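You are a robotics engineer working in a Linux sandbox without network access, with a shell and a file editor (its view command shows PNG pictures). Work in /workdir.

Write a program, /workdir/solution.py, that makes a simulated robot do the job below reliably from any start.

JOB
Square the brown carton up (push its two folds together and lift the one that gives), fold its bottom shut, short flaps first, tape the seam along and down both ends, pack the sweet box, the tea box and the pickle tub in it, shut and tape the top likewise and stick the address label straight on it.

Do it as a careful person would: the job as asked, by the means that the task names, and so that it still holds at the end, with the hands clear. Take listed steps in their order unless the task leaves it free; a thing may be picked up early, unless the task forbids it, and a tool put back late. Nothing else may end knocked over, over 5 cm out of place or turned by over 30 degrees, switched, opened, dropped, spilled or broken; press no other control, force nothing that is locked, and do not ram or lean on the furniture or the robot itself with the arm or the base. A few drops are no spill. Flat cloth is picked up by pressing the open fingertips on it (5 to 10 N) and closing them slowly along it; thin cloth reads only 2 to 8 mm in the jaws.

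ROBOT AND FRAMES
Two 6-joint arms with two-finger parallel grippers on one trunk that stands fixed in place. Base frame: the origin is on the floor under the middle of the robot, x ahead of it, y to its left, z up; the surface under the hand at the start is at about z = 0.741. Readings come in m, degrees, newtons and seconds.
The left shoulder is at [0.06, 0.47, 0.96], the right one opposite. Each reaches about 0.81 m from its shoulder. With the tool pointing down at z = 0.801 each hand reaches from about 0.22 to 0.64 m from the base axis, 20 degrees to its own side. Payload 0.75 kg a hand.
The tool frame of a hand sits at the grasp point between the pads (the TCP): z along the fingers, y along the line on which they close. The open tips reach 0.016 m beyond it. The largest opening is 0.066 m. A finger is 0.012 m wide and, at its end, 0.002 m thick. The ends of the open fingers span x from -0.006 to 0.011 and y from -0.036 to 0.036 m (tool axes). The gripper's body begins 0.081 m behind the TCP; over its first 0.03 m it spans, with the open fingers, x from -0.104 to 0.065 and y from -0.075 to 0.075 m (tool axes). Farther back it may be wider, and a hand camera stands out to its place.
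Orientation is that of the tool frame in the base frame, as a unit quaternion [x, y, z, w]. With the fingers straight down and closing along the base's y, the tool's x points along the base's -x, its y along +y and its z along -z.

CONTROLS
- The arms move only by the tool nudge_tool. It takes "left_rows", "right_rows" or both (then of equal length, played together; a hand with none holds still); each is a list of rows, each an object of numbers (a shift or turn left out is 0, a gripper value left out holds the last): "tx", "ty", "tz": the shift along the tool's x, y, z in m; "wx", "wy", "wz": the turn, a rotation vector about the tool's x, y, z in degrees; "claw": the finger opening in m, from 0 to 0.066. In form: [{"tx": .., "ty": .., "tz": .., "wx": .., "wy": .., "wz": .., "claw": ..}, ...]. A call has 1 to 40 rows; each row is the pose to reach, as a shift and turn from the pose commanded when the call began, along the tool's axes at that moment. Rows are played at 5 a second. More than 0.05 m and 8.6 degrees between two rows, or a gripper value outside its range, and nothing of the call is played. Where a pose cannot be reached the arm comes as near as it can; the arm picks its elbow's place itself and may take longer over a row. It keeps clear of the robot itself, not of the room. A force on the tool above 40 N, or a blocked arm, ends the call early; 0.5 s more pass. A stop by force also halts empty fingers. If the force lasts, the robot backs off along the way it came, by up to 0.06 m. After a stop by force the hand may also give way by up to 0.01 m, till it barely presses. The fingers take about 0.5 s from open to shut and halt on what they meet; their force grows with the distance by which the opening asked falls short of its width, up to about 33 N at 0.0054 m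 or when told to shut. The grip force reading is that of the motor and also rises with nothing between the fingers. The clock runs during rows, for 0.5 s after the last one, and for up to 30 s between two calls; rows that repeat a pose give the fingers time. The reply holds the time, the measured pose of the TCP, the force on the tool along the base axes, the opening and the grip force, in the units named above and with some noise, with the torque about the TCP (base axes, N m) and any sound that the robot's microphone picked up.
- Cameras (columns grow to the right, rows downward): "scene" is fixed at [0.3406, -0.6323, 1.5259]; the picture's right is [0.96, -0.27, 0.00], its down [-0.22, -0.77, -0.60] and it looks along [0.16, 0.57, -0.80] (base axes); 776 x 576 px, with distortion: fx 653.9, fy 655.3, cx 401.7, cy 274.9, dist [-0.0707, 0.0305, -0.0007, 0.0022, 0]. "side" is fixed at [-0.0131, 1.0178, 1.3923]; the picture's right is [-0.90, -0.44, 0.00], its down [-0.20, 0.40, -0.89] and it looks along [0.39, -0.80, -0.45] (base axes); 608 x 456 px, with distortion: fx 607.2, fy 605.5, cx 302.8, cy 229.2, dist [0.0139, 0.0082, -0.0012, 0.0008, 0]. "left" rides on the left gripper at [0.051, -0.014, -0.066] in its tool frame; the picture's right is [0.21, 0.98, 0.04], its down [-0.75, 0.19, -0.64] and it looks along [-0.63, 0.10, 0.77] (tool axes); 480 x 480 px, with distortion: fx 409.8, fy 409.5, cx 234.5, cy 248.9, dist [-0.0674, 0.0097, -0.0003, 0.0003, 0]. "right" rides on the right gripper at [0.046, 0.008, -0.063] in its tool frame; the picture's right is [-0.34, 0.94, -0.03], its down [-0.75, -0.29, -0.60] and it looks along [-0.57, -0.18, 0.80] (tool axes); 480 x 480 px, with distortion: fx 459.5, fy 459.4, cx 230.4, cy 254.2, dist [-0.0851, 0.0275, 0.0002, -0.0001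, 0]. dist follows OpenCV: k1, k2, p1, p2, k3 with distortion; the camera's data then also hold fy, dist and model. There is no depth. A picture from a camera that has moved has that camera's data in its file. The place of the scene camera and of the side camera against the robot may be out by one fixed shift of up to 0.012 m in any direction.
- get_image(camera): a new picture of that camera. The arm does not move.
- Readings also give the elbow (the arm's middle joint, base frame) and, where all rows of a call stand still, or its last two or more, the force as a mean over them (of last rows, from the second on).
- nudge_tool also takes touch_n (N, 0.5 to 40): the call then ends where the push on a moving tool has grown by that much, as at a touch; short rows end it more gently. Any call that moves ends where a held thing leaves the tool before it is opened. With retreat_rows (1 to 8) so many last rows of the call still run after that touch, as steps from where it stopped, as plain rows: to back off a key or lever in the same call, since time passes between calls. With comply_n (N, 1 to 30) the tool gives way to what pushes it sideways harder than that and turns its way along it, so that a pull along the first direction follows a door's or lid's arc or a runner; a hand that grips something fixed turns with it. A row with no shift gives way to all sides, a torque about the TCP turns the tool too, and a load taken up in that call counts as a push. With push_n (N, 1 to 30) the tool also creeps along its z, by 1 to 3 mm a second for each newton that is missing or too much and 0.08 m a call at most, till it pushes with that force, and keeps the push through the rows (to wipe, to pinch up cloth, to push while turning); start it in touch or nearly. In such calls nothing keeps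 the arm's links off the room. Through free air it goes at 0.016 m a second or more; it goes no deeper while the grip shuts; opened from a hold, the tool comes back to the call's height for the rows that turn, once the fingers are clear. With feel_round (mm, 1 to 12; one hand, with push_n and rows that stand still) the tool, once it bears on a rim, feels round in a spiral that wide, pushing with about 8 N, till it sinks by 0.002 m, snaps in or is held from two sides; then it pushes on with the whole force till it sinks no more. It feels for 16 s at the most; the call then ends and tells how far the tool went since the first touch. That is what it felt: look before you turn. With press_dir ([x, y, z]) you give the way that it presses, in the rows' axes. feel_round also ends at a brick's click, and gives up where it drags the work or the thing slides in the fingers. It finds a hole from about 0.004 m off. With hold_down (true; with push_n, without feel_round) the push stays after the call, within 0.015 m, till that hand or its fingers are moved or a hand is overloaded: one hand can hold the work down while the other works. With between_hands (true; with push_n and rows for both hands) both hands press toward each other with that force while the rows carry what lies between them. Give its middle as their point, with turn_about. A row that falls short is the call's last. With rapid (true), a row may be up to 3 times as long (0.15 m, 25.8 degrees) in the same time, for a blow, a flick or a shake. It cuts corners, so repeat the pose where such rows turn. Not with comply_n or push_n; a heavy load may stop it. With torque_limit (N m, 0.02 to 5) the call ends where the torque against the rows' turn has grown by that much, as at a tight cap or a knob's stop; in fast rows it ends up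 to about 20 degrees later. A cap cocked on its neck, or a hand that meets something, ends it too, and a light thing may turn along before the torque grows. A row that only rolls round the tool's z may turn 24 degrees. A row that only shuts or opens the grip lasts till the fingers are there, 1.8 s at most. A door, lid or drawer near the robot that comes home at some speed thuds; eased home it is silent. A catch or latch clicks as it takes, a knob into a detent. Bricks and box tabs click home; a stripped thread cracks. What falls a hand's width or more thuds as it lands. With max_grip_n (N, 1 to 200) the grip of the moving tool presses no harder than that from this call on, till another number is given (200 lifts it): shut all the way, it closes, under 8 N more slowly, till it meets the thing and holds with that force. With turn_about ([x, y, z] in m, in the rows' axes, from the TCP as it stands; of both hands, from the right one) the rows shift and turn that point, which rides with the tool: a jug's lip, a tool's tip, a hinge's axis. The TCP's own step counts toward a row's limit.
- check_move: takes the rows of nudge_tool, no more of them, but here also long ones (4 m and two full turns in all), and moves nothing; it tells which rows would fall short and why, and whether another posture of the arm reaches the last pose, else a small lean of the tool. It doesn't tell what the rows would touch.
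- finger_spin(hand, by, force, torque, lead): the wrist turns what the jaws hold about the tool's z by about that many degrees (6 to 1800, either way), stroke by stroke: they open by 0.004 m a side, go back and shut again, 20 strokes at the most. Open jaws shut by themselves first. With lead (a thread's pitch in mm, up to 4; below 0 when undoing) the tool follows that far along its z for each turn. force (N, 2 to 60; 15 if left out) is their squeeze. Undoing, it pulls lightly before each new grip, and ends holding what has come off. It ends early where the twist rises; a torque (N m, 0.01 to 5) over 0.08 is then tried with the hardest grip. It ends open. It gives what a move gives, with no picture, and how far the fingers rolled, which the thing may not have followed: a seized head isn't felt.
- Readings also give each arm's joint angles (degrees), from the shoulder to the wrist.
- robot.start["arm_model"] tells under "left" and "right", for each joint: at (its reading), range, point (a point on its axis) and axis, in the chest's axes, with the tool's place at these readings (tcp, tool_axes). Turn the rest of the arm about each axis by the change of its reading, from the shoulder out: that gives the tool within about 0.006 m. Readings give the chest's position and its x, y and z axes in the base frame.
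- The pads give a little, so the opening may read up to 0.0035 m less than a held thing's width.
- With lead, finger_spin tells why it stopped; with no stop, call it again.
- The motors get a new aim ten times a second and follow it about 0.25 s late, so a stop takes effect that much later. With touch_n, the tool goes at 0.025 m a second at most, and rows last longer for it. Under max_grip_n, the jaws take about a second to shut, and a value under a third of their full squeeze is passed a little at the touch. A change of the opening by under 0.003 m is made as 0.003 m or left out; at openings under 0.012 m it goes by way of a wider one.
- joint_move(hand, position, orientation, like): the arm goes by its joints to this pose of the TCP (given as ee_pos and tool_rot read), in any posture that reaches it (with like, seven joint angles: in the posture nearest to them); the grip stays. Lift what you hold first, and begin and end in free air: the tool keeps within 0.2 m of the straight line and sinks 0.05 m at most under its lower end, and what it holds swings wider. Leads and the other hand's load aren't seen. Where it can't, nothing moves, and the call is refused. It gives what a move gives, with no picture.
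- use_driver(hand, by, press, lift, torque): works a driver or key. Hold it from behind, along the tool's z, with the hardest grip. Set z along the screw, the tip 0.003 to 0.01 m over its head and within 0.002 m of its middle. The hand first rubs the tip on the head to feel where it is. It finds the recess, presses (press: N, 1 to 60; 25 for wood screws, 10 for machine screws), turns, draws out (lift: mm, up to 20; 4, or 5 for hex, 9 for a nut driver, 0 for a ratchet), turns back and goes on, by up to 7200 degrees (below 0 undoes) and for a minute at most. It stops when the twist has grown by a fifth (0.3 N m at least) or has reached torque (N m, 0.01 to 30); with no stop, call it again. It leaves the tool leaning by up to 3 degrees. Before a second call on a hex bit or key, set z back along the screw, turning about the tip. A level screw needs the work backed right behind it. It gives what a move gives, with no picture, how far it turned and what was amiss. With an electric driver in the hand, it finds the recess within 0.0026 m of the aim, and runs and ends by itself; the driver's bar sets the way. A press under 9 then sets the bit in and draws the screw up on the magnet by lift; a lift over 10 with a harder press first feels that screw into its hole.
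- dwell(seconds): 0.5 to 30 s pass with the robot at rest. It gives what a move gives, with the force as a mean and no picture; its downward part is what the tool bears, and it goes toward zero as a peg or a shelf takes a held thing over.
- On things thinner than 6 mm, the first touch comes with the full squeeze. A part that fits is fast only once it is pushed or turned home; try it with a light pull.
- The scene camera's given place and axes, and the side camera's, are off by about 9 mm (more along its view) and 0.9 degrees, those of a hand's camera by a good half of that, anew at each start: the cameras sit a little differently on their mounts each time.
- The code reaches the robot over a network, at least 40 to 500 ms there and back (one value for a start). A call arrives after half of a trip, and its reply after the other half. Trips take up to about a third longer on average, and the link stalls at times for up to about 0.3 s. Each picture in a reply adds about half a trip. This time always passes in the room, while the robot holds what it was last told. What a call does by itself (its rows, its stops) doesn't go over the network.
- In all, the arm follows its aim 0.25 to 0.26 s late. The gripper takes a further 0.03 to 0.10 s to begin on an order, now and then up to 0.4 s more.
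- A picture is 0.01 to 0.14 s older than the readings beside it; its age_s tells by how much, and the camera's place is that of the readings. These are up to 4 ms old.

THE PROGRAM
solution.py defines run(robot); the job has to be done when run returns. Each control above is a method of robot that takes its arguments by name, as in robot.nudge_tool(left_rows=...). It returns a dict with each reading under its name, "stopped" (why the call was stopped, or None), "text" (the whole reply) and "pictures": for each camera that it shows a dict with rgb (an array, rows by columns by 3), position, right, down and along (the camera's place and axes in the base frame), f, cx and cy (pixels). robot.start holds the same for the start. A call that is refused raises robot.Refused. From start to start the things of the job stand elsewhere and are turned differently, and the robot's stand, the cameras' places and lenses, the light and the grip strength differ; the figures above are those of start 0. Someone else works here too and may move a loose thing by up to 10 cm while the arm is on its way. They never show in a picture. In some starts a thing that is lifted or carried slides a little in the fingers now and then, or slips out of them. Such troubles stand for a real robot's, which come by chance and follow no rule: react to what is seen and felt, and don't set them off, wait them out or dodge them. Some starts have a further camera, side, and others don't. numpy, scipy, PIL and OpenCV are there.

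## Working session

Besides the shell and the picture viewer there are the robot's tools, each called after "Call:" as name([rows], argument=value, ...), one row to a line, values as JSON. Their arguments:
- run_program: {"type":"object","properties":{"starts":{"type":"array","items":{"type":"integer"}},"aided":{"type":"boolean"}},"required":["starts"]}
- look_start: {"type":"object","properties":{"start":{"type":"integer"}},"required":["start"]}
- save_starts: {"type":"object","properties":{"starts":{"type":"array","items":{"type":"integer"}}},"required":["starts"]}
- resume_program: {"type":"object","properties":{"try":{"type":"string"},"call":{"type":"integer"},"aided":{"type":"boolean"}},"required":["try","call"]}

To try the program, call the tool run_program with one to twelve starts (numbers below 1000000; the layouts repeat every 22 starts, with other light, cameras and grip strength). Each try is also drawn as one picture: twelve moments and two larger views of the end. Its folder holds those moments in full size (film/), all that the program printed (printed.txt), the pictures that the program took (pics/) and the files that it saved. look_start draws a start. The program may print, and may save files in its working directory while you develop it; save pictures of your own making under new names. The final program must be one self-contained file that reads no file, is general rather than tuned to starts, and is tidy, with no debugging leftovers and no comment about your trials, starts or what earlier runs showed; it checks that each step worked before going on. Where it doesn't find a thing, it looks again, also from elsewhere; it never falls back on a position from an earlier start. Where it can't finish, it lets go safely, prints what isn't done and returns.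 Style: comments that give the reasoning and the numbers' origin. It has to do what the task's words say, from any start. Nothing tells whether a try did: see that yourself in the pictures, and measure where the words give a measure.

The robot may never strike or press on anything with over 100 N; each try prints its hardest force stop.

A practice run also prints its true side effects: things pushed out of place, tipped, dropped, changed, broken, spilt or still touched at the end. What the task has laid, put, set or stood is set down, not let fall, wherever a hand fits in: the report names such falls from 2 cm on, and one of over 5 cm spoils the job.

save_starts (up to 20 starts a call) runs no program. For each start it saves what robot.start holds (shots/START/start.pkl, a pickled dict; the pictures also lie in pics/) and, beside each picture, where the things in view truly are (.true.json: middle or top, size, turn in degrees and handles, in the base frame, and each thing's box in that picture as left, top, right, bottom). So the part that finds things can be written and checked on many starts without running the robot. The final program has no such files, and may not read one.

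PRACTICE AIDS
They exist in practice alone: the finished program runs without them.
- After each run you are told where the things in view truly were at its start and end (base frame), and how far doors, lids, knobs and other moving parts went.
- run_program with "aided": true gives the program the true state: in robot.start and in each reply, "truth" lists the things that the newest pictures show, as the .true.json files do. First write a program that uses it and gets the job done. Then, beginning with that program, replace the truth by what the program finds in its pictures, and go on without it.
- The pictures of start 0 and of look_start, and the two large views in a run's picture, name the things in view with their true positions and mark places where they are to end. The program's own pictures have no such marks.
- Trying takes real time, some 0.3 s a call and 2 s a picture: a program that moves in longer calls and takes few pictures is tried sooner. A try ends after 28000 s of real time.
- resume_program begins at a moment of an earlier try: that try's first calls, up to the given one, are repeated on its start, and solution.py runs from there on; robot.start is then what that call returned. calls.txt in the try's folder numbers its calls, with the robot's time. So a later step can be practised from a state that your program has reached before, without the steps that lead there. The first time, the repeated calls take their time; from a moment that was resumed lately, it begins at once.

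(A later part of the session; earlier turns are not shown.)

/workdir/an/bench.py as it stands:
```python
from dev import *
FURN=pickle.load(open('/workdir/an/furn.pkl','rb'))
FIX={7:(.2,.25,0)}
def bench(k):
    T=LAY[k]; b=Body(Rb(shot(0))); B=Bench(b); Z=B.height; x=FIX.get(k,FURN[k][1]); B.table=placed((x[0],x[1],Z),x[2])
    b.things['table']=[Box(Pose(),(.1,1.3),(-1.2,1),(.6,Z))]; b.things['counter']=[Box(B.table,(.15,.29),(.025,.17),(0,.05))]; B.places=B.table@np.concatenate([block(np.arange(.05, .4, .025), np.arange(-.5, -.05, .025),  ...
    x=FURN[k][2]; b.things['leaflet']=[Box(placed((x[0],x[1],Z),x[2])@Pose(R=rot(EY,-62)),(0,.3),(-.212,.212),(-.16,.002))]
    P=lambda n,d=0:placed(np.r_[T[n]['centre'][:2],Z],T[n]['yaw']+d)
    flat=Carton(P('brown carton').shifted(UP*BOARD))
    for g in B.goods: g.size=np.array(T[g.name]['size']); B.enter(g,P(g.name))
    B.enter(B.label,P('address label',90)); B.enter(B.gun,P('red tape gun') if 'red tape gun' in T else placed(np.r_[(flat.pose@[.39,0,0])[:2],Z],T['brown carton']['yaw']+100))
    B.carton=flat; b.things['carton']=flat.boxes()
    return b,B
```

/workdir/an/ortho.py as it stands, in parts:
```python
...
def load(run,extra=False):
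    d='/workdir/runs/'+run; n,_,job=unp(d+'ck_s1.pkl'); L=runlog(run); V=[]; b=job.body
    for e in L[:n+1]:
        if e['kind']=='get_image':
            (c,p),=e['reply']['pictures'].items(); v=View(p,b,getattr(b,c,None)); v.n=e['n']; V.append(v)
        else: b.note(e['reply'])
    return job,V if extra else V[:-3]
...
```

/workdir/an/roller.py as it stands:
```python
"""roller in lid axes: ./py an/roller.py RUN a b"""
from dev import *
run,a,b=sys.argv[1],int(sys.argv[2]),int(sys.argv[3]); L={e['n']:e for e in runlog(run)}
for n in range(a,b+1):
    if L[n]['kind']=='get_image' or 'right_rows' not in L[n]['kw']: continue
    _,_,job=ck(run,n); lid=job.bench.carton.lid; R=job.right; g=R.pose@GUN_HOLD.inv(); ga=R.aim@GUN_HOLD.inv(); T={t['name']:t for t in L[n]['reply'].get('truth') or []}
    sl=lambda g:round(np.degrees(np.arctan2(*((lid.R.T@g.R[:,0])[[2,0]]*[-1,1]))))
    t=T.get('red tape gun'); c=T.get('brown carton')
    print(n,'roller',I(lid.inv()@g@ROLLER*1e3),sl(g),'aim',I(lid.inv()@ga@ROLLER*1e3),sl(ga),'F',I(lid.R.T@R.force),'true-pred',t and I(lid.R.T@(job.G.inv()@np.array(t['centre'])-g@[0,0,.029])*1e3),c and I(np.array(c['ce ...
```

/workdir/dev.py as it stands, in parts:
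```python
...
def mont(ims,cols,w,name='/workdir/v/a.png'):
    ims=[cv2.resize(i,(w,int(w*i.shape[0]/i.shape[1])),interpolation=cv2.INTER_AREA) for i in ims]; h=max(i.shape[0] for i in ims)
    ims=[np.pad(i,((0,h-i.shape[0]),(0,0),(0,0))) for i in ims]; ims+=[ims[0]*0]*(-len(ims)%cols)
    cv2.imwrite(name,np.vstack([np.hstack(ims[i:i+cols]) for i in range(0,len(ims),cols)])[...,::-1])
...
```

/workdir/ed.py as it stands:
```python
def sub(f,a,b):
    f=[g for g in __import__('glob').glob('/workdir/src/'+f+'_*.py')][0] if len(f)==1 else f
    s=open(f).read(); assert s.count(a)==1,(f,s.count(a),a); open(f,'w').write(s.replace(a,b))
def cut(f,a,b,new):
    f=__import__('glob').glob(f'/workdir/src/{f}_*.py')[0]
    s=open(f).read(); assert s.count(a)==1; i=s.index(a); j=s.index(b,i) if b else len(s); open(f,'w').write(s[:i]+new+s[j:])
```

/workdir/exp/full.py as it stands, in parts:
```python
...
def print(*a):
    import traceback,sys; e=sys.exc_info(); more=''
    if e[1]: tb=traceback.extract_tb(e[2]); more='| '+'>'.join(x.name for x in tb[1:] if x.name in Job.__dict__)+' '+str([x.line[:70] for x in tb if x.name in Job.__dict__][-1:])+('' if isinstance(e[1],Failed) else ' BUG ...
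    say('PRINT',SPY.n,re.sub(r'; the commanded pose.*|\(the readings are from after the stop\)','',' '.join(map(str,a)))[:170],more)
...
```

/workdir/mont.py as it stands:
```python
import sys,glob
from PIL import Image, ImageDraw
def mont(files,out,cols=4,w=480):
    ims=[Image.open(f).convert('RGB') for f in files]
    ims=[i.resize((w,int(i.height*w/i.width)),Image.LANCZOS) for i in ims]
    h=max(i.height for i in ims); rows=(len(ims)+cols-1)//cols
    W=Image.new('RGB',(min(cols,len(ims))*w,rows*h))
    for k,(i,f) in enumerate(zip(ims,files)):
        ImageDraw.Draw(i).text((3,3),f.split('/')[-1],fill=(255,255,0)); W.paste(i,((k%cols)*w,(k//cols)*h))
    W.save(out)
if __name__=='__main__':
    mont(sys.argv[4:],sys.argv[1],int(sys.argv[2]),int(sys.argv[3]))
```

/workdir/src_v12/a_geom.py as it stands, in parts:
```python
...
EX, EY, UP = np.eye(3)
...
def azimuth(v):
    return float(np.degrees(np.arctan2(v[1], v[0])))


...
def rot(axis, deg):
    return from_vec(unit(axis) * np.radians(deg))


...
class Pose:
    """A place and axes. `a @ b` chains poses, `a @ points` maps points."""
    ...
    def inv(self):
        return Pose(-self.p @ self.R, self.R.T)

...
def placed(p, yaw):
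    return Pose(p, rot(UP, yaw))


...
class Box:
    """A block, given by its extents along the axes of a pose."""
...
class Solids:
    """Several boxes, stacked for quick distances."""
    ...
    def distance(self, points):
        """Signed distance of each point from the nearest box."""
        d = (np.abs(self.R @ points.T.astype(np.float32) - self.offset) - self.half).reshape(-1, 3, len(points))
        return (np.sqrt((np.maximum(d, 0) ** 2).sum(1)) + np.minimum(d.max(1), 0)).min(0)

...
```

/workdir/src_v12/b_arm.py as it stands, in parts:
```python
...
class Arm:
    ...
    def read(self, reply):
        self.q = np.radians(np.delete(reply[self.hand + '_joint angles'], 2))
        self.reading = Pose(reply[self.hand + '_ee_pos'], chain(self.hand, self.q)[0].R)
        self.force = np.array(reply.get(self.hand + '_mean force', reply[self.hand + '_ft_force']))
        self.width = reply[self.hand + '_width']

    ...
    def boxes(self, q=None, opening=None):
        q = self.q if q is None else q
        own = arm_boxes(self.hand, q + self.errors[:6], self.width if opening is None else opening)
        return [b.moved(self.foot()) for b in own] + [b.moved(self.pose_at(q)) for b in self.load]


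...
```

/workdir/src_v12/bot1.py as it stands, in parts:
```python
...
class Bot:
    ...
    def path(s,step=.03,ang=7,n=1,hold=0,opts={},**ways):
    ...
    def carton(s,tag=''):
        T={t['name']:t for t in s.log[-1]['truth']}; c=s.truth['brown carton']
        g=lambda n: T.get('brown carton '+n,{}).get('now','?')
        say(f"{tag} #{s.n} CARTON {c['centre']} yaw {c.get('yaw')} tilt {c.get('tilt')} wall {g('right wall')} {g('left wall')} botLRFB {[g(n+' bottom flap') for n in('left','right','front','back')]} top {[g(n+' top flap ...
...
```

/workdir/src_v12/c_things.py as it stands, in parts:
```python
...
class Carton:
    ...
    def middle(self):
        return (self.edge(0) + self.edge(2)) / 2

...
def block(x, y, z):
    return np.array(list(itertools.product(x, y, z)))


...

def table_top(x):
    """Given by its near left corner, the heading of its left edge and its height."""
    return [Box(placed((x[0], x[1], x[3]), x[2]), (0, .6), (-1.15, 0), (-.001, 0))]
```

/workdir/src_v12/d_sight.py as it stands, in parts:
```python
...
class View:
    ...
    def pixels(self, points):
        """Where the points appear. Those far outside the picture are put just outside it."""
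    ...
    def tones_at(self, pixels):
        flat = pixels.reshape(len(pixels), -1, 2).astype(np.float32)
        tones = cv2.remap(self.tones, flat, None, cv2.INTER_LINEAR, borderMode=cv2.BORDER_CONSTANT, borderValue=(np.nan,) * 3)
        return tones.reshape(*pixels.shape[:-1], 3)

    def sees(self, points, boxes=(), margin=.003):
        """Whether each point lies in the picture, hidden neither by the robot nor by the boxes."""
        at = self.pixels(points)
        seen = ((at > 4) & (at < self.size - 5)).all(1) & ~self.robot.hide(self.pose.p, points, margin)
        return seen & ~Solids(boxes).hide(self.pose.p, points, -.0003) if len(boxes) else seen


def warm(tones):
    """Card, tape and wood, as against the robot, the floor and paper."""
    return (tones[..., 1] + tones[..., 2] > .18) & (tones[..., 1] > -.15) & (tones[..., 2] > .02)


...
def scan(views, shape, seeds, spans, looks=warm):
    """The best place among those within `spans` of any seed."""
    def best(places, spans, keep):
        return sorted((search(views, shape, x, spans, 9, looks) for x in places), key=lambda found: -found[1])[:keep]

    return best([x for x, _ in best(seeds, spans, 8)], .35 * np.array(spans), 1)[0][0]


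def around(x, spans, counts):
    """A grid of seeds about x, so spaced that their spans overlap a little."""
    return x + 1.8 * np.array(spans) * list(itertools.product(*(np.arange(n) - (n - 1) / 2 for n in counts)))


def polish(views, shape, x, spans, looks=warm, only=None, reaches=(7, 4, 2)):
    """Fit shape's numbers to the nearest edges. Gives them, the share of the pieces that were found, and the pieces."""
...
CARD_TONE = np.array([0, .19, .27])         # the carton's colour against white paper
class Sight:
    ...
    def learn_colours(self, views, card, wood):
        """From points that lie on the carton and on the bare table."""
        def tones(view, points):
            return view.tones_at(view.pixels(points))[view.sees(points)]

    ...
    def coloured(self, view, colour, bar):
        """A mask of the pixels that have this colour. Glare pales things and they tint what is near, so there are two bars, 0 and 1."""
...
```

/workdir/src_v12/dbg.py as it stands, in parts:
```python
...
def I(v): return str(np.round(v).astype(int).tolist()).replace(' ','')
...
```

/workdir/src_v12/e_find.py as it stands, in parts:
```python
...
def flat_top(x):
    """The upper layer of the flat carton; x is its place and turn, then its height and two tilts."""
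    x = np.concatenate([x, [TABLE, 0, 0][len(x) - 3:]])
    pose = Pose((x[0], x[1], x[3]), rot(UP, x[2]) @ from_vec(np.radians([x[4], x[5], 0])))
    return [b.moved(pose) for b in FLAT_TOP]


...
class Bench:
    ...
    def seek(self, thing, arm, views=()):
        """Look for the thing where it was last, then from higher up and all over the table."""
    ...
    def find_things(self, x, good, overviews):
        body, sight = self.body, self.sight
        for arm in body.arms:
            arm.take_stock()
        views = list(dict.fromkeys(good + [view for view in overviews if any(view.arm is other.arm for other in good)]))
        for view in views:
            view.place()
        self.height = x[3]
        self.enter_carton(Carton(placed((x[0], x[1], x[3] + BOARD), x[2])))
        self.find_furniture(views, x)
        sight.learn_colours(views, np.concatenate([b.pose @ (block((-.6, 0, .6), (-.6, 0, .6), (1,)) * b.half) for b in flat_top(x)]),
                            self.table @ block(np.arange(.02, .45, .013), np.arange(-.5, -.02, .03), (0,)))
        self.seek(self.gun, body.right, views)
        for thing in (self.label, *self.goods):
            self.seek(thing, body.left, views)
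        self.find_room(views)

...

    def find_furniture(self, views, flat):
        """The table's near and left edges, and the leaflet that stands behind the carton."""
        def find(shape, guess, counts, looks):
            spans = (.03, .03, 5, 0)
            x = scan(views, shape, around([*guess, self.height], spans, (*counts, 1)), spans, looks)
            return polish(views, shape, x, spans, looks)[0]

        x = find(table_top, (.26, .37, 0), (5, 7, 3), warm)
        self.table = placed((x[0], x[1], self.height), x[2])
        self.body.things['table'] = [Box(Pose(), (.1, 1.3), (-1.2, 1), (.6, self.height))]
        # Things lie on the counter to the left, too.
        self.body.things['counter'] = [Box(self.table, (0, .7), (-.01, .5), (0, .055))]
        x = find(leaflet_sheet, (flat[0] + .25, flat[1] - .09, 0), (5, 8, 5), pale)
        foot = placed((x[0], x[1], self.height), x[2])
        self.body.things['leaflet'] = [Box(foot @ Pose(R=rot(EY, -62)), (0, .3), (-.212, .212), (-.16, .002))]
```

View /workdir/v/a.png

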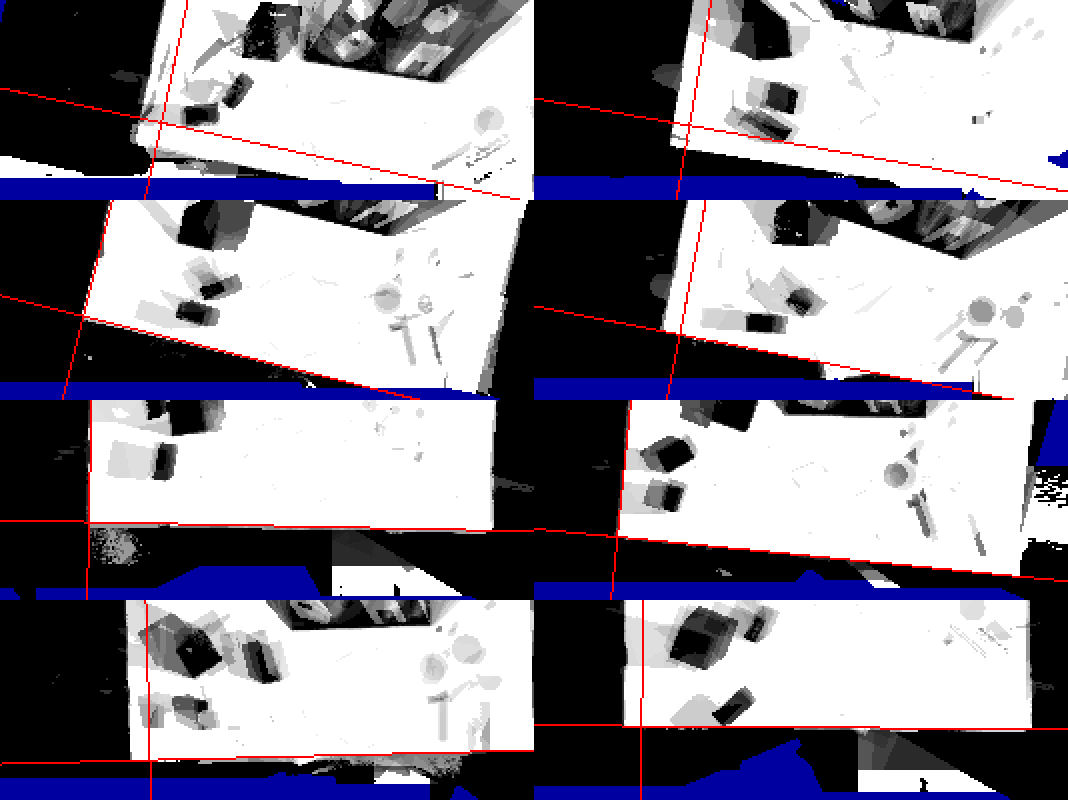

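```bash
cd /workdir && cat > /tmp/e.py <<'E'
from ed import sub, cut
s=open('src/e_find.py').read(); i=s.index("    def find_furniture(self, views, flat):")
s=s[:i]+'''    def find_table(self, views):
        """Its near left corner: the one that takes in the most wood and the least else."""
        grid = block(np.arange(.1, .7, .008), np.arange(-.5, .65, .008), (self.height,))
        wood = np.clip(sum(view.sees(grid) * (warm(view.tones_at(view.pixels(grid))) - .4) for view in views), -1, 1)
        lines, corners = np.arange(-1, 1, .004), []
        for yaw in range(-25, 26):
            x, y, _ = (grid @ rot(UP, yaw)).T
            within = np.histogram2d(-x, y, lines, weights=wood)[0].cumsum(0).cumsum(1)
            i, k = np.unravel_index(within.argmax(), within.shape)
            corners.append((within.max(), yaw, -lines[i + 1], lines[k + 1]))
        _, yaw, x, y = max(corners)
        self.table = placed((0, 0, self.height), yaw) @ Pose((x, y, 0))
        self.body.things['table'] = [Box(Pose(), (.1, 1.3), (-1.2, 1), (.6, self.height))]
        # Things lie on the counter to the left, too.
        self.body.things['counter'] = [Box(self.table, (0, .7), (-.01, .5), (0, .055))]

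    def find_leaflet(self, views, flat):
        """It stands behind the carton."""
        spans = (.03, .03, 5, 0)
        x = scan(views, leaflet_sheet, around([flat[0] + .25, flat[1] - .09, 0, self.height], spans, (5, 8, 5, 1)), spans, pale)
        x = polish(views, leaflet_sheet, x, spans, pale)[0]
        foot = placed((x[0], x[1], self.height), x[2])
        self.body.things['leaflet'] = [Box(foot @ Pose(R=rot(EY, -62)), (0, .3), (-.212, .212), (-.16, .002))]
'''
open('src/e_find.py','w').write(s)
sub('e',"        self.find_furniture(views, x)\n","        self.find_table(views)\n        self.find_leaflet(views, x)\n")
s=open('src/c_things.py').read(); i=s.index("\n\ndef table_top(x):"); open('src/c_things.py','w').write(s[:i])
E
./py /tmp/e.py; tail -8 src/c_things.py; cat > an/tab2.py <<'E'
from an.ortho import *
ims=[]; out={}
runs={}
for d in sorted(glob.glob('/workdir/runs/'+sys.argv[1])):
    if os.path.exists(d+'/ck_s1.pkl') and os.path.exists(d+'/log.pkl'): runs.setdefault(int(d.split('start')[1])%22,[]).append(d)
for k in sorted(runs):
  for j,d in enumerate(runs[k][::-1][:2]):
    try: job,V=load(d.split('/')[-1]+'/')
    except Exception as e: print(d,e); continue
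    B=job.bench; old=B.table; t0=time.time(); B.find_table(V); G=job.G@B.table
    print(k,d[-11:],I([*G.p[:2]*1e3,azimuth(G.R[:,0])]),'old',I((B.table.inv()@old.p)[:2]*1e3),f'{time.time()-t0:.0f}s',end=' || ',flush=True)
    if j: continue
    out[k]=(G.p[0],G.p[1],azimuth(G.R[:,0]))
    Y,X=np.meshgrid(np.arange(.6,-.6,-.008),np.arange(.6,.1,-.008)); P=np.stack([X,Y,X*0+B.height],-1).reshape(-1,3)
    S=np.array([v.sees(P,margin=0) for v in V]); W=np.array([warm(v.tones_at(v.pixels(P))) for v in V])&S
    f=W.sum(0)/np.maximum(S.sum(0),1); im=np.where(S.any(0)[:,None],np.stack([f*255]*3,1),[0,0,160]).astype(np.uint8)
    t=B.table.inv()@P; im[(abs(t[:,0])<.004)|(abs(t[:,1])<.004)]=(255,0,0); ims.append(im.reshape(*X.shape,3))
mont(ims,4,300); pickle.dump(out,open('/workdir/an/tables.pkl','wb'))
E
./py an/tab2.py '0[67][0-9]*'
```

```text
        pose = pose or self.pose
        return [Box(pose, (-.153, -.02), (-.027, -.007), (.012, .046)), Box(pose, (.09, .153), (-.062, .02), (0, .058)),
                *drum(pose @ Pose((.037, .0095, 0)), .055, (0, .055))]


def leaflet_sheet(x):
    """An A3 sheet that leans back, given by the middle and the heading of its lower edge, and the table's height."""
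    return [Box(Pose((x[0], x[1], x[3]), rot(UP, x[2]) @ rot(EY, -62)), (0, .297), (-.21, .21), (0, .001))]
1 /067_start1 [75,381,5] old [128,-2] 0s || 1 /060_start1 [66,379,5] old [133,-3] 0s || 2 076_start46 [211,319,6] old [2,-3] 0s || 2 073_start46 [212,319,6] old [2,-3] 0s || 3 073_start25 [297,455,-6] old [-1,-3] 0s || 3 /067_start3 [296,456,-6] old [-1,-4] 0s || 4 073_start26 [327,432,-2] old [2,-55] 0s || 4 070_start26 [326,432,-2] old [4,-55] 0s || 5 073_start27 [275,440,1] old [0,-5] 0s || 5 /070_start5 [271,442,1] old [5,-6] 0s || 6 /069_start6 [188,322,10] old [12,-2] 0s || 7 076_start51 [204,318,2] old [11,-59] 0s || 7 070_start29 [214,313,1] old [0,-60] 0s || 8 076_start30 [194,323,-12] old [153,-68] 0s || 9 070_start31 [307,405,3] old [0,-8] 0s || 9 /069_start9 [297,405,4] old [8,-53] 0s || 10 069_start10 [243,399,11] old [8,-9] 0s || 11 076_start33 [303,324,-11] old [3,-54] 0s || 11 073_start33 [303,324,-11] old [3,-6] 0s || 12 076_start56 [322,441,-1] old [9,-53] 0s || 12 070_start34 [316,441,-1] old [13,-2] 0s || 13 073_start35 [351,427,-4] old [2,1] 0s || 13 070_start35 [352,427,-4] old [1,1] 0s || 14 072_start14 [221,386,4] old [-3,-5] 0s || 14 060_start14 [221,385,4] old [-3,-5] 0s || 15 073_start37 [267,419,-3] old [4,-53] 0s || 15 072_start15 [267,423,-3] old [4,-57] 0s || 16 076_start38 [173,321,13] old [-1,-2] 0s || 16 067_start16 [172,322,13] old [-2,-2] 0s || 17 072_start17 [228,487,5] old [1,-4] 0s || 18 072_start18 [268,455,-2] old [3,-4] 0s || 19 072_start19 [215,402,9] old [1,-2] 0s || 20 073_start42 [270,292,-10] old [4,-56] 0s || 20 072_start20 [271,292,-9] old [69,-47] 0s || 21 072_start21 [356,463,-14] old [6,-7] 0s || 
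```

View /workdir/v/a.png

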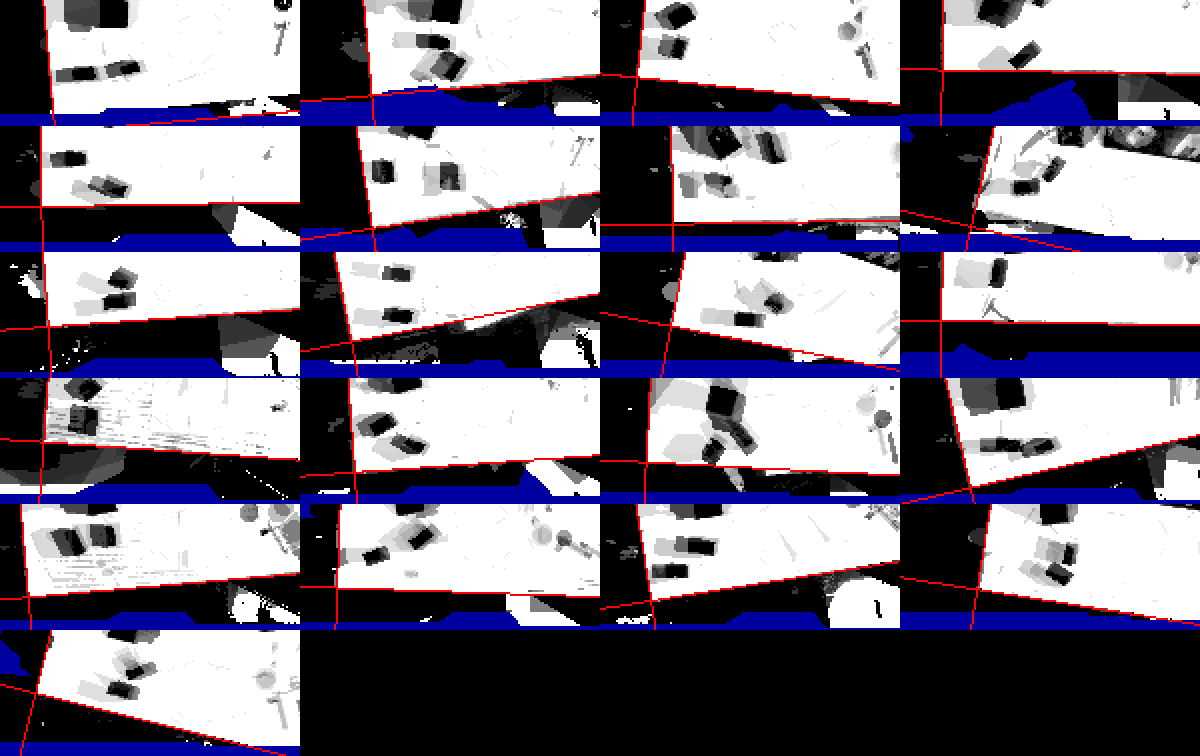

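```bash
cd /workdir && cat > /tmp/q.py <<'E'
from an.ortho import *
ims=[]
for run in sys.argv[1:]:
    job,V=load(run); B=job.bench
    Y,X=np.meshgrid(np.arange(.6,-.6,-.005),np.arange(.55,.1,-.005)); P=np.stack([X,Y,X*0+B.height],-1).reshape(-1,3)
    for arm in(None,job.left,job.right):
        U=[v for v in V if v.arm is arm]
        S=np.array([v.sees(P) for v in U]); C=np.array([cv2.remap(v.rgb,v.pixels(P).reshape(-1,1,2).astype(np.float32),None,cv2.INTER_LINEAR)[:,0] for v in U])
        im=np.where(S.any(0)[:,None],(C*S[...,None]).sum(0)/np.maximum(S.sum(0),1)[:,None],[0,0,160]).astype(np.uint8); ims.append(im.reshape(*X.shape,3))
    print(run,{a and a.hand:c.round(2).tolist() for a,c in B.sight.casts.items()},round(B.sight.wood,2))
mont(ims,3,440)
E
./py /tmp/q.py 067_start1/ 076_start30/ 069_start10/ 073_start35/ 072_start17/; grep -n "CARD_TONE =" src/*.py
```

```text
067_start1/ {'left': [0.0, -0.14, -0.01], None: [0.0, -0.09, -0.01], 'right': [0.0, -0.01, -0.1]} 0.51
076_start30/ {None: [0.0, -0.03, 0.13], 'right': [0.0, 0.07, 0.05], 'left': [0.0, 0.02, 0.02]} 0.66
069_start10/ {'left': [0.0, -0.02, -0.04], 'right': [0.0, 0.07, -0.01], None: [0.0, -0.09, 0.05]} 0.8
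073_start35/ {None: [0.0, -0.11, -0.0], 'right': [0.0, 0.08, 0.05], 'left': [0.0, -0.14, -0.05]} 0.53
072_start17/ {None: [0.0, -0.07, -0.05], 'right': [0.0, -0.1, 0.05], 'left': [0.0, -0.09, -0.09]} 0.57
src/d_sight.py:220:CARD_TONE = np.array([0, .19, .27])         # the carton's colour against white paper
```

View /workdir/v/a.png

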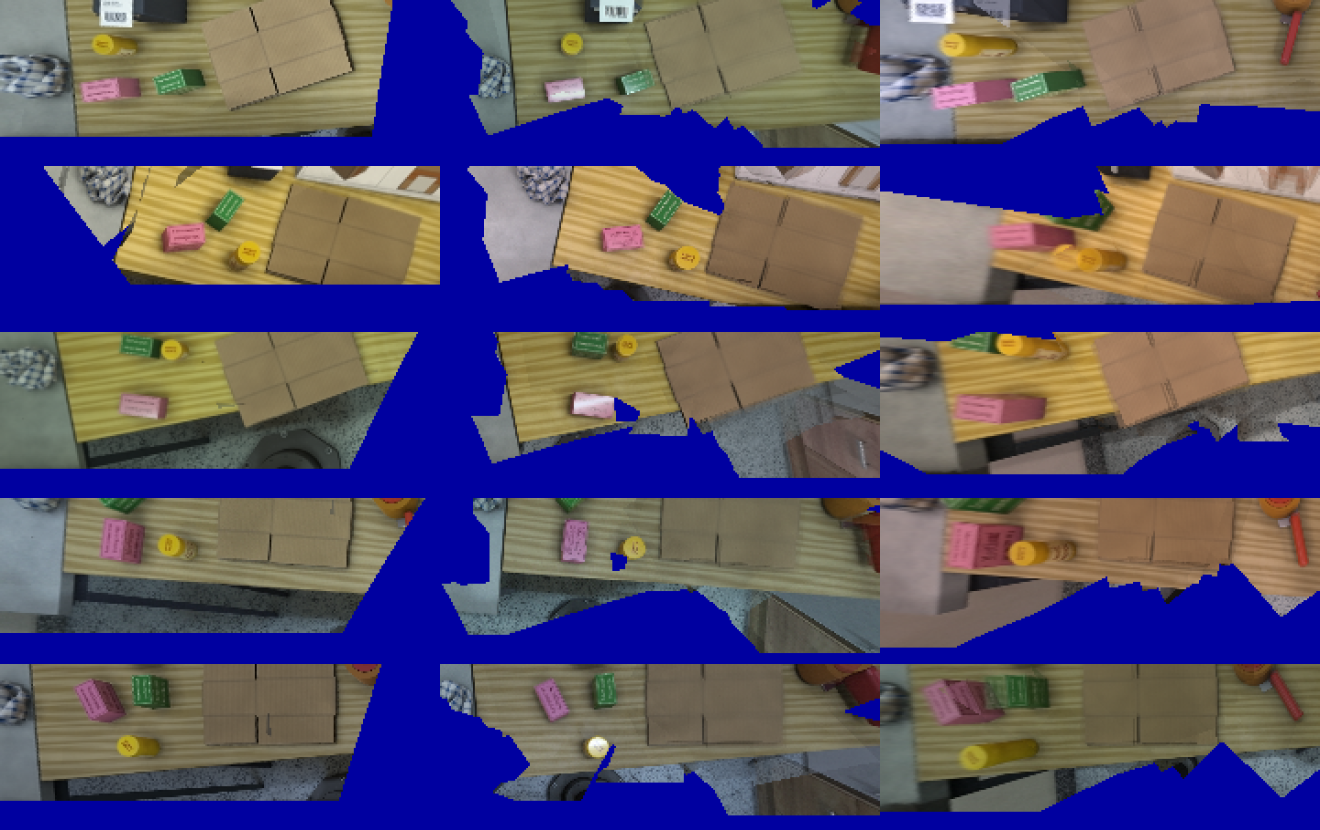

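```bash
cd /workdir && cat > /tmp/e.py <<'E'
from ed import sub, cut
cut('d',"    def learn_colours(self, views, card, wood):","    def coloured(self",'''    def tones(self, view, points):
        """The tones of the points without the camera's cast; not a number where the view does not show them."""
        return np.where(view.sees(points)[:, None], view.tones_at(view.pixels(points)) - self.casts.get(view.arm, 0), np.nan)

    def learn_casts(self, views, card):
        """From points that lie on the carton."""
        for arm in {view.arm for view in views} - set(self.casts):
            seen = np.concatenate([self.tones(view, card) for view in views if view.arm is arm])
            self.casts[arm] = (np.nanmedian([*seen, CARD_TONE], axis=0) - CARD_TONE) * [0, 1, 1]

''')
cut('e',"        self.find_table(views)\n","        self.seek(self.gun, body.right, views)",'''        sight.learn_casts(views, np.concatenate([b.pose @ (block((-.6, 0, .6), (-.6, 0, .6), (1,)) * b.half) for b in flat_top(x)]))
        self.find_table(views)
        self.find_leaflet(views, x)
''')
cut('e',"        wood = np.clip(sum(view.sees(grid)","        lines, corners",'''        grid = grid[Solids(self.carton.boxes()).distance(grid) > .005]
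        # Wood has a yellow of 0.3 or more, the floor and the counter of less than 0.15.
        yellow = np.array([self.sight.tones(view, grid)[:, 2] for view in views])
        wood = np.clip(np.nansum(np.sign(yellow - .22) + .2, axis=0), -2, 2)
''')
sub('e',"        self.body.things['table'] = [Box(Pose(), (.1, 1.3), (-1.2, 1), (.6, self.height))]\n","""        self.sight.wood = np.nanpercentile(yellow[:, Solids([Box(self.table, (.02, .45), (-.5, -.02), (-1, 1))]).distance(grid) < 0], 96)
        self.body.things['table'] = [Box(Pose(), (.1, 1.3), (-1.2, 1), (.6, self.height))]
""")
sub('e',"on, *beside = (np.where(view.sees(row)[:, None], view.tones_at(view.pixels(row)), np.nan) for row in rows)","on, *beside = (self.sight.tones(view, row) for row in rows)")
E
./py /tmp/e.py; sed -i "s/old=B.table; t0/old=B.table; w0=B.sight.wood; t0/; s/f'{time.time()-t0:.0f}s'/f'{B.sight.wood-w0:.2f}'/" an/tab2.py;  ./py an/tab2.py '0[67][0-9]*'
```

```text
1 /067_start1 [139,382,5] old [64,2] 0.04 || 1 /060_start1 [138,385,5] old [61,-3] 0.04 || 2 076_start46 [332,326,5] old [-119,2] 0.13 || 2 073_start46 [333,326,5] old [-119,1] 0.12 || 3 073_start25 [682,-378,25] old [-4,915] nan || 3 /067_start3 [296,456,-6] old [-1,-4] 0.05 || 4 073_start26 [327,425,-1] old [1,-48] 0.11 || 4 070_start26 [338,432,-2] old [-8,-55] 0.12 || 5 073_start27 [279,432,1] old [-4,3] 0.05 || 5 /070_start5 [275,438,1] old [1,-2] 0.08 || 6 /069_start6 [193,319,10] old [8,2] 0.08 || 7 076_start51 [208,318,2] old [7,-59] 0.03 || 7 070_start29 [205,309,2] old [9,-56] 0.09 || 8 076_start30 [263,298,-10] old [79,-62] 0.14 || 9 070_start31 [311,405,3] old [-4,-8] 0.15 || 9 /069_start9 [308,408,3] old [-1,-56] 0.10 || 10 069_start10 [243,399,11] old [8,-9] 0.00 || 11 076_start33 [303,324,-11] old [3,-54] 0.02 ||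 11 073_start33 [303,324,-11] old [3,-6] 0.01 || 12 076_start56 [322,441,-1] old [9,-53] 0.01 || 12 070_start34 [320,441,-1] old [9,-2] 0.02 || 13 073_start35 [351,423,-4] old [2,5] 0.13 || 13 070_start35 [352,427,-4] old [1,1] 0.13 || 14 072_start14 [221,386,4] old [-3,-5] 0.01 || 14 060_start14 [221,385,4] old [-3,-5] 0.02 || 15 073_start37 [271,419,-3] old [0,-53] 0.01 || 15 072_start15 [271,423,-3] old [0,-57] 0.02 || 16 076_start38 [173,321,13] old [-1,-2] 0.08 || 16 067_start16 [180,303,15] old [-5,17] 0.05 || 17 072_start17 [228,487,5] old [1,-4] 0.06 || 18 072_start18 [272,454,-2] old [-1,-4] 0.01 || 19 072_start19 [211,390,10] old [7,9] 0.37 || 20 073_start42 [274,291,-10] old [0,-56] 0.12 || 20 072_start20 [280,290,-10] old [60,-46] 0.12 || 21 072_start21 [355,459,-14] old [6,-3] 0.13 || 
numpy/lib/_nanfunctions_impl.py:1616: RuntimeWarning: Mean of empty slice
  return np.nanmean(a, axis, out=out, keepdims=keepdims)
```

View /workdir/v/a.png

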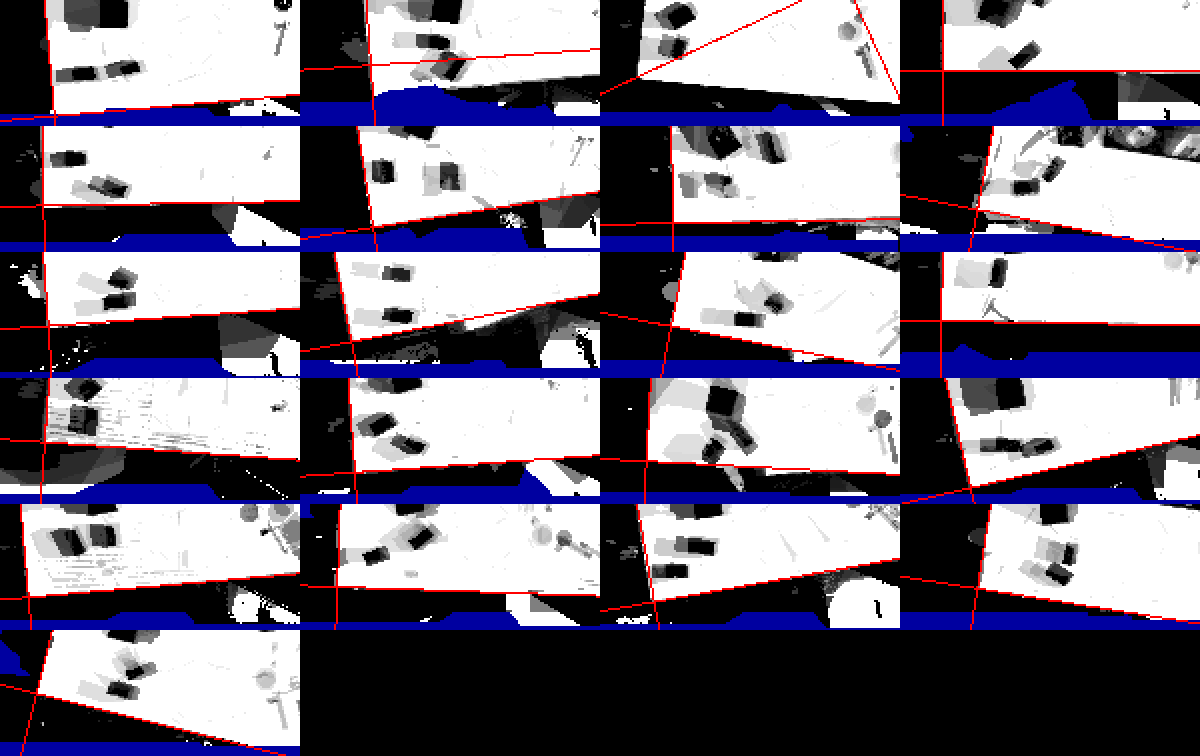

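```bash
cd /workdir && cat > /tmp/e.py <<'E'
from ed import sub, cut
cut('e',"        grid = grid[Solids(self.carton.boxes()).distance(grid) > .005]","        lines, corners",'''        gaps, tones = Solids(self.carton.boxes()).distance(grid), np.array([self.sight.tones(view, grid) for view in views])
        # Most of what lies round the carton is wood. The floor and the counter are less than half as warm as that.
        warmth = tones[..., 1:].sum(-1)
        warmth /= np.nanmedian(warmth[:, (gaps > .01) & (gaps < .06) & (grid[:, 0] > self.carton.middle[0] - .05)])
        wood = np.clip(np.nansum(np.sign(warmth - .5) + .2, axis=0), -2, 2) * (gaps > .005)
''')
sub('e',"np.nanpercentile(yellow[:, Solids([Box(self.table, (.02, .45), (-.5, -.02), (-1, 1))]).distance(grid) < 0], 96)","np.nanpercentile([self.sight.tones(view, top)[:, 2] for view in views], 96)")
sub('e',"        self.sight.wood = ","        top = self.table @ block(np.arange(.02, .45, .013), np.arange(-.53, -.04, .03), (0,))\n        self.sight.wood = ")
sub('e',"        gaps, tones = Solids(self.carton.boxes()).distance(grid), np.array([self.sight.tones(view, grid) for view in views])\n","        gaps = Solids(self.carton.boxes()).distance(grid)\n")
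sub('e',"warmth = tones[..., 1:].sum(-1)","warmth = np.array([self.sight.tones(view, grid)[:, 1:].sum(1) for view in views])")
E
./py /tmp/e.py;  ./py an/tab2.py '0[67][0-9]*'
```

```text
1 /067_start1 [67,380,5] old [136,-2] 0.00 || 1 /060_start1 [66,379,5] old [133,-3] 0.01 || 2 076_start46 [211,319,6] old [2,-3] -0.05 || 2 073_start46 [212,319,6] old [2,-3] -0.05 || 3 073_start25 [297,455,-6] old [-1,-3] -0.05 || 3 /067_start3 [296,456,-6] old [-1,-4] -0.06 || 4 073_start26 [327,432,-2] old [2,-55] -0.03 || 4 070_start26 [326,432,-2] old [4,-55] -0.03 || 5 073_start27 [275,436,1] old [0,-1] -0.01 || 5 /070_start5 [271,442,1] old [5,-6] -0.03 || 6 /069_start6 [192,323,10] old [8,-2] -0.01 || 7 076_start51 [212,318,2] old [3,-59] -0.01 || 7 070_start29 [214,313,1] old [0,-60] 0.03 || 8 076_start30 [263,298,-10] old [79,-62] 0.00 || 9 070_start31 [307,405,3] old [0,-8] -0.05 || 9 /069_start9 [308,408,3] old [-1,-56] 0.02 || 10 069_start10 [244,395,11] old [8,-5] -0.02 || 11 076_start33 [303,324,-11] old [3,-54] 0.00 || 11 073_start33 [303,324,-11] old [3,-6] -0.01 || 12 076_start56 [318,441,-1] old [13,-53] 0.01 || 12 070_start34 [316,441,-1] old [13,-2] -0.00 || 13 073_start35 [351,427,-4] old [2,1] -0.03 || 13 070_start35 [352,431,-4] old [1,-3] -0.01 || 14 072_start14 [221,386,4] old [-3,-5] -0.01 || 14 060_start14 [221,385,4] old [-3,-5] -0.01 || 15 073_start37 [271,419,-3] old [0,-53] -0.00 || 15 072_start15 [271,423,-3] old [0,-57] 0.00 || 16 076_start38 [172,325,13] old [-1,-6] -0.02 || 16 067_start16 [171,325,13] old [-2,-6] -0.07 || 17 072_start17 [228,487,5] old [1,-4] -0.02 || 18 072_start18 [268,455,-2] old [3,-4] -0.00 || 19 072_start19 [215,402,9] old [1,-2] -0.04 || 20 073_start42 [270,292,-10] old [4,-56] 0.01 || 20 072_start20 [271,292,-9] old [69,-47]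 0.06 || 21 072_start21 [356,463,-14] old [6,-7] 0.00 || 
```

View /workdir/v/a.png

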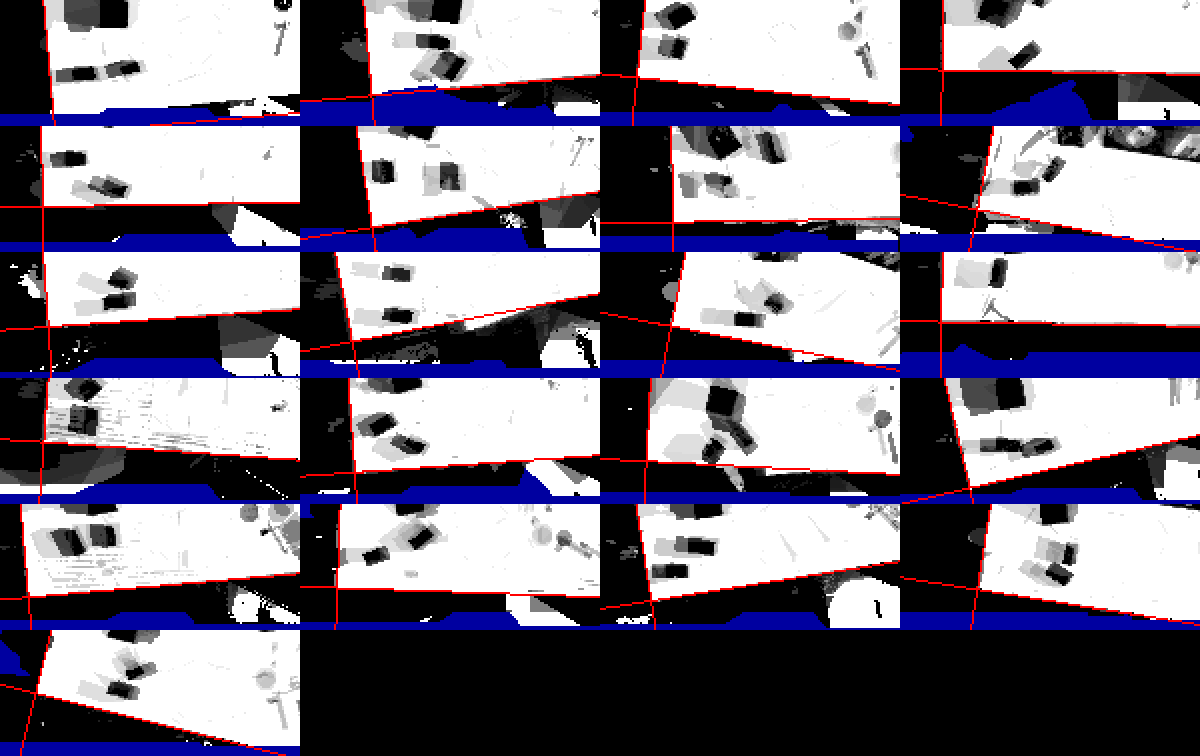

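```bash
cd /workdir && cat > /tmp/e.py <<'E'
from ed import sub, cut
sub('e',"np.arange(-.5, .65, .008)","np.arange(-.28, .65, .008)")
sub('e',"np.arange(-.53, -.04, .03)","np.arange(-.5, -.02, .03)")
E
./py /tmp/e.py;  ./py an/tab2.py '0[67][0-9]*' | sed 's/[0-9\/]*_start[0-9]*//g; s/old \[[-0-9,]*\]//g'; cat > /tmp/e.py <<'E'
s=open('an/bench.py').read().replace("FIX={7:(.2,.25,0)}","FIX=pickle.load(open('/workdir/an/tables.pkl','rb'))"); open('an/bench.py','w').write(s)
E
./py /tmp/e.py; echo; cat an/truegun.py; cat an/st2.py;  ./py an/roller.py 076_start33/ 290 328
```

```text
1  [138,386,5]  0.00 || 1  [138,385,5]  0.00 || 2  [211,319,6]  0.01 || 2  [212,319,6]  0.01 || 3  [297,455,-6]  0.02 || 3  [296,456,-6]  -0.02 || 4  [327,432,-2]  0.01 || 4  [326,432,-2]  0.00 || 5  [275,436,1]  -0.00 || 5  [271,438,1]  0.00 || 6  [192,323,10]  -0.00 || 7  [208,314,2]  -0.01 || 7  [214,313,1]  0.05 || 8  [263,298,-10]  0.01 || 9  [300,403,4]  -0.01 || 9  [304,407,3]  0.04 || 10  [244,395,11]  -0.01 || 11  [303,324,-11]  0.01 || 11  [303,324,-11]  -0.01 || 12  [318,441,-1]  0.01 || 12  [317,434,0]  0.01 || 13  [351,427,-4]  0.01 || 13  [352,431,-4]  0.01 || 14  [221,386,4]  -0.01 || 14  [221,385,4]  -0.00 || 15  [267,419,-3]  -0.00 || 15  [271,423,-3]  0.00 || 16  [172,325,13]  -0.00 || 16  [171,325,13]  -0.04 || 17  [228,487,5]  0.00 || 18  [268,459,-2]  -0.01 || 19  [215,402,9]  0.05 || 20  [270,292,-10]  0.08 || 20  [271,292,-9]  0.09 || 21  [356,463,-14]  0.03 || 
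from dev import *
H=None
def true_gun(t,pred):
    """true gun pose (true frame) from centre, handle, tilt; pred = prior"""
    h=np.array([-.0925,-.017,0.])
    def f(w):
        R=from_vec(w)@pred.R
        return np.r_[(R@h-(np.array(t['handles'][0])-t['centre']))*1e3/.5,(np.degrees(np.arccos(R[2,2]))-t.get('tilt',0))/.4,w/np.radians(8)]
    r=least_squares(f,np.zeros(3)); R=from_vec(r.x)@pred.R
    return Pose(np.array(t['centre'])-R@[0,0,.029],R)
def true_lid(T,near):
    c=T['brown carton']; yaw=wrap(c['yaw']+60,180)-60
    return min((placed(np.array(c['centre'])+s*.077*heading(yaw+90)+UP*CREASE[0],yaw) for s in(1,-1)),key=lambda l:norm(l.p-near))
def state(run,n,L):
    job=ck(run,n)[2]; T={t['name']:t for t in L[n]['reply'].get('truth') or []}
    if 'red tape gun' not in T or 'brown carton' not in T: return '?'
    lid=true_lid(T,job.G@job.bench.carton.lid.p); g=lid.inv()@true_gun(T['red tape gun'],job.G@job.right.pose@GUN_HOLD.inv())
    return f"{I(g@ROLLER*1e3)} s{np.degrees(np.arctan2(-g.R[2,0],g.R[0,0])):.0f} t{np.degrees(np.arcsin(g.R[2,2])):.0f} y{np.degrees(np.arcsin(g.R[0,2])):.0f}"
"""per strip: true y / (true - read) at the stations"""
from an.truegun import *
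for d in sorted(glob.glob('/workdir/runs/'+sys.argv[1])):
    run=d.split('/')[-1]+'/'; L={e['n']:e for e in runlog(run)}
    marks=[int(l.split('#')[1].split()[0]) for l in open(d+'/log.txt') if re.match(r'== CK s(7|8|15|16) ',l)]+[max(L)]
    for a,b in zip(marks[::2],marks[1::2]):
        S={}
        for n in range(a+1,min(b,a+60)):
            if 'right_rows' not in L[n]['kw']: continue
            job=ck(run,n)[2]; R=job.right; T={t['name']:t for t in L[n]['reply'].get('truth') or []}
            if not R.holding or 'red tape gun' not in T or 'brown carton' not in T: continue
            lid=true_lid(T,job.G@job.bench.carton.lid.p); pred=job.G@R.pose@GUN_HOLD.inv(); tg=true_gun(T['red tape gun'],pred); g=lid.inv()@tg; x,y,z=g@ROLLER*1e3
            if abs(y)>50 or z>45: continue
            k=(0 if x>127 and z<-30 else 1 if x>100 and z<-30 else 2 if x>100 and z<12 else 3 if x>90 else 4 if x>0 else 5 if x>-112 and z>5 else 6 if z>-6 else 7 if z>-28 and x>-130 else 8 if x>-130 else 9)
            rd=(job.bench.carton.lid.inv()@R.pose@GUN_HOLD.inv()@ROLLER)[1]*1e3
            if k in(0,4): S[k]=(y,rd)
            S.setdefault(k,(y,rd))
        print(run[1:3],run[9:-1],'true',' '.join(f'{S[k][0]:3.0f}' if k in S else '  ?' for k in (0,1,2,3,4,5,8)),'| read',' '.join(f'{S[k][1]:3.0f}' if k in S else '  ?' for k in (0,1,2,3,4,5,8)),'| diff',' '.join(f'{S[k][0]-S[k][1]:3.0f}' if k in S else '  ?' for k in (0,1,2,3,4,5,8)), round(L[n]['reply']['right_grip_force']) if 0 else '', max(round(L[m]['reply'].get('right_grip_force',0)) for m in range(a+1,min(b,a+60))))
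292 roller [358,-504,-122] 0 aim [358,-503,-120] 0 F [0,0,0] true-pred [26,14,-25] [320,-132,869] 
293 roller [382,-488,-147] 0 aim [383,-489,-147] 0 F [-1,0,3] true-pred [1,-1,0] [320,-132,869] 
294 roller [384,-488,-147] 0 aim [383,-489,-147] 0 F [-2,0,2] true-pred [-1,-1,0] [320,-132,869] 
295 roller [384,-488,-147] 0 aim [383,-489,-147] 0 F [-3,0,2] true-pred [0,0,0] [320,-132,869] 
296 roller [365,-498,-90] 1 aim [364,-500,-87] 0 F [4,-2,-9] true-pred [0,0,-2] [320,-132,869] 
300 roller [74,-11,28] 88 aim [75,-9,30] 88 F [5,9,0] true-pred [-3,4,-11] [320,-133,869] 
301 roller [73,-10,29] 88 aim [75,-9,30] 88 F [2,4,-5] true-pred [-3,4,-11] [320,-133,869] 
304 roller [134,-17,33] 85 aim [137,-15,30] 85 F [-5,-7,-8] true-pred [-2,5,-10] [320,-133,869] 
305 roller [135,-16,-48] 108 aim [133,-15,-52] 108 F [6,5,-3] true-pred [-6,5,-9] [320,-133,869] 
306 roller [133,-15,-51] 108 aim [133,-15,-52] 108 F [7,5,-2] true-pred [-6,4,-9] [320,-133,869] 
307 roller [110,-8,-50] 109 aim [77,-1,-43] 111 F [11,5,-4] true-pred [-2,4,-10] [320,-133,869] 
308 roller [107,-8,-6] 109 aim [76,1,3] 111 F [7,0,-7] true-pred [-1,5,-10] [320,-133,869] rip
309 roller [110,-9,26] 90 aim [110,-8,30] 90 F [5,6,-2] true-pred [-2,4,-12] [320,-133,869] 
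310 roller [31,2,29] 85 aim [22,-12,-3] 87 F [4,3,13] true-pred [-1,1,-12] [320,-133,869] rip, rip, rip
311 roller [37,1,28] 85 aim [40,-18,-7] 85 F [0,2,13] true-pred [-3,1,-12] [320,-133,869] 
316 roller [-100,-2,11] 44 aim [-110,-9,-8] 46 F [3,-4,2] true-pred [7,0,-3] [319,-135,869] rip, rip, rip, rip, rip
317 roller [-113,-4,8] 38 aim [-119,-9,-6] 40 F [4,-5,1] true-pred [7,-1,-1] [319,-135,869] rip
318 roller [-134,-1,1] 15 aim [-132,-3,3] 14 F [6,-5,-3] true-pred [11,0,-4] [319,-135,869] 
319 roller [-122,-1,-20] 14 aim [-91,-4,-17] 13 F [-5,-4,-1] true-pred [10,0,-7] [319,-135,869] rip
320 roller [-120,1,-50] 19 aim [-90,-4,-46] 18 F [-12,5,-6] true-pred [9,0,-8] [319,-135,869] 
321 roller [-111,2,-43] 44 aim [-84,-3,-43] 44 F [-9,3,-4] true-pred [3,-2,-13] [319,-135,869] 
322 roller [-116,4,-40] 53 aim [-82,-2,-43] 51 F [-10,6,0] true-pred [1,-3,-14] [319,-135,869] 
323 roller [-116,6,-35] 59 aim [-81,-2,-41] 57 F [-11,6,1] true-pred [0,-2,-14] [319,-135,869] 
324 roller [-110,4,-30] 53 aim [-82,-2,-34] 51 F [-4,-4,-2] true-pred [1,-3,-14] [319,-135,869] 
325 roller [-111,5,-27] 63 aim [-80,-2,-32] 61 F [-10,5,1] true-pred [-2,-2,-14] [319,-135,869] 
326 roller [-113,5,-25] 69 aim [-78,-3,-28] 67 F [-9,8,-1] true-pred [-3,-3,-14] [319,-135,869] 
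327 roller [-139,4,-16] 69 aim [-138,5,-15] 69 F [3,-7,-8] true-pred [0,3,-14] [319,-135,869] 
328 roller [-139,2,21] 69 aim [-138,5,25] 69 F [0,-2,-6] true-pred [0,2,-14] [319,-135,869] 
```

```bash
cd /workdir; ls runs/076_start33/p | sed -n '/^30/,/^43/p' | tr '\n' ' '; grep -n "^TEXT 3[0-9][0-9]\|^TEXT 4[0-7]" runs/076_start33/log.txt | cut -c1-110 | sed 's/^[0-9]*:TEXT//; s/heard: //' | tr '\n' ' '; cd runs/076_start33/p; python3 ../../../mont.py /workdir/v/a.png 3 420 303_left.png 34[0-9]_left.png 35[0-3]_right.png 42[3-6]_right.png 2>&1 | tail -1
```

```text
303_left.png 342_left.png 346_right.png 347_scene.png 350_left.png 353_right.png 357_right.png 360_right.png 364_right.png 365_scene.png 369_right.png 384_left.png 415_left.png 419_right.png 420_scene.png 423_left.png 426_right.png 430_right.png  308 ['rip']  310 ['rip, rip, rip']  316 ['rip, rip, rip, rip, rip']  317 ['rip']  319 ['rip']  331 ['snap']  389 ['rip']  390 ['rip']  391 ['rip, rip']  393 ['rip, rip, rip, rip, rip']  394 ['rip']  396 ['rip']  397 ['rip']  398 ['snap']  459 ['rip']  460 ['rip']  463 ['snap, rip, rip']  464 ['rip']  466 ['rip, rip']  468 ['snap']  474 ['stopped (right hand): the held thing left the tool; the commanded pose is now the measured one'] 
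```

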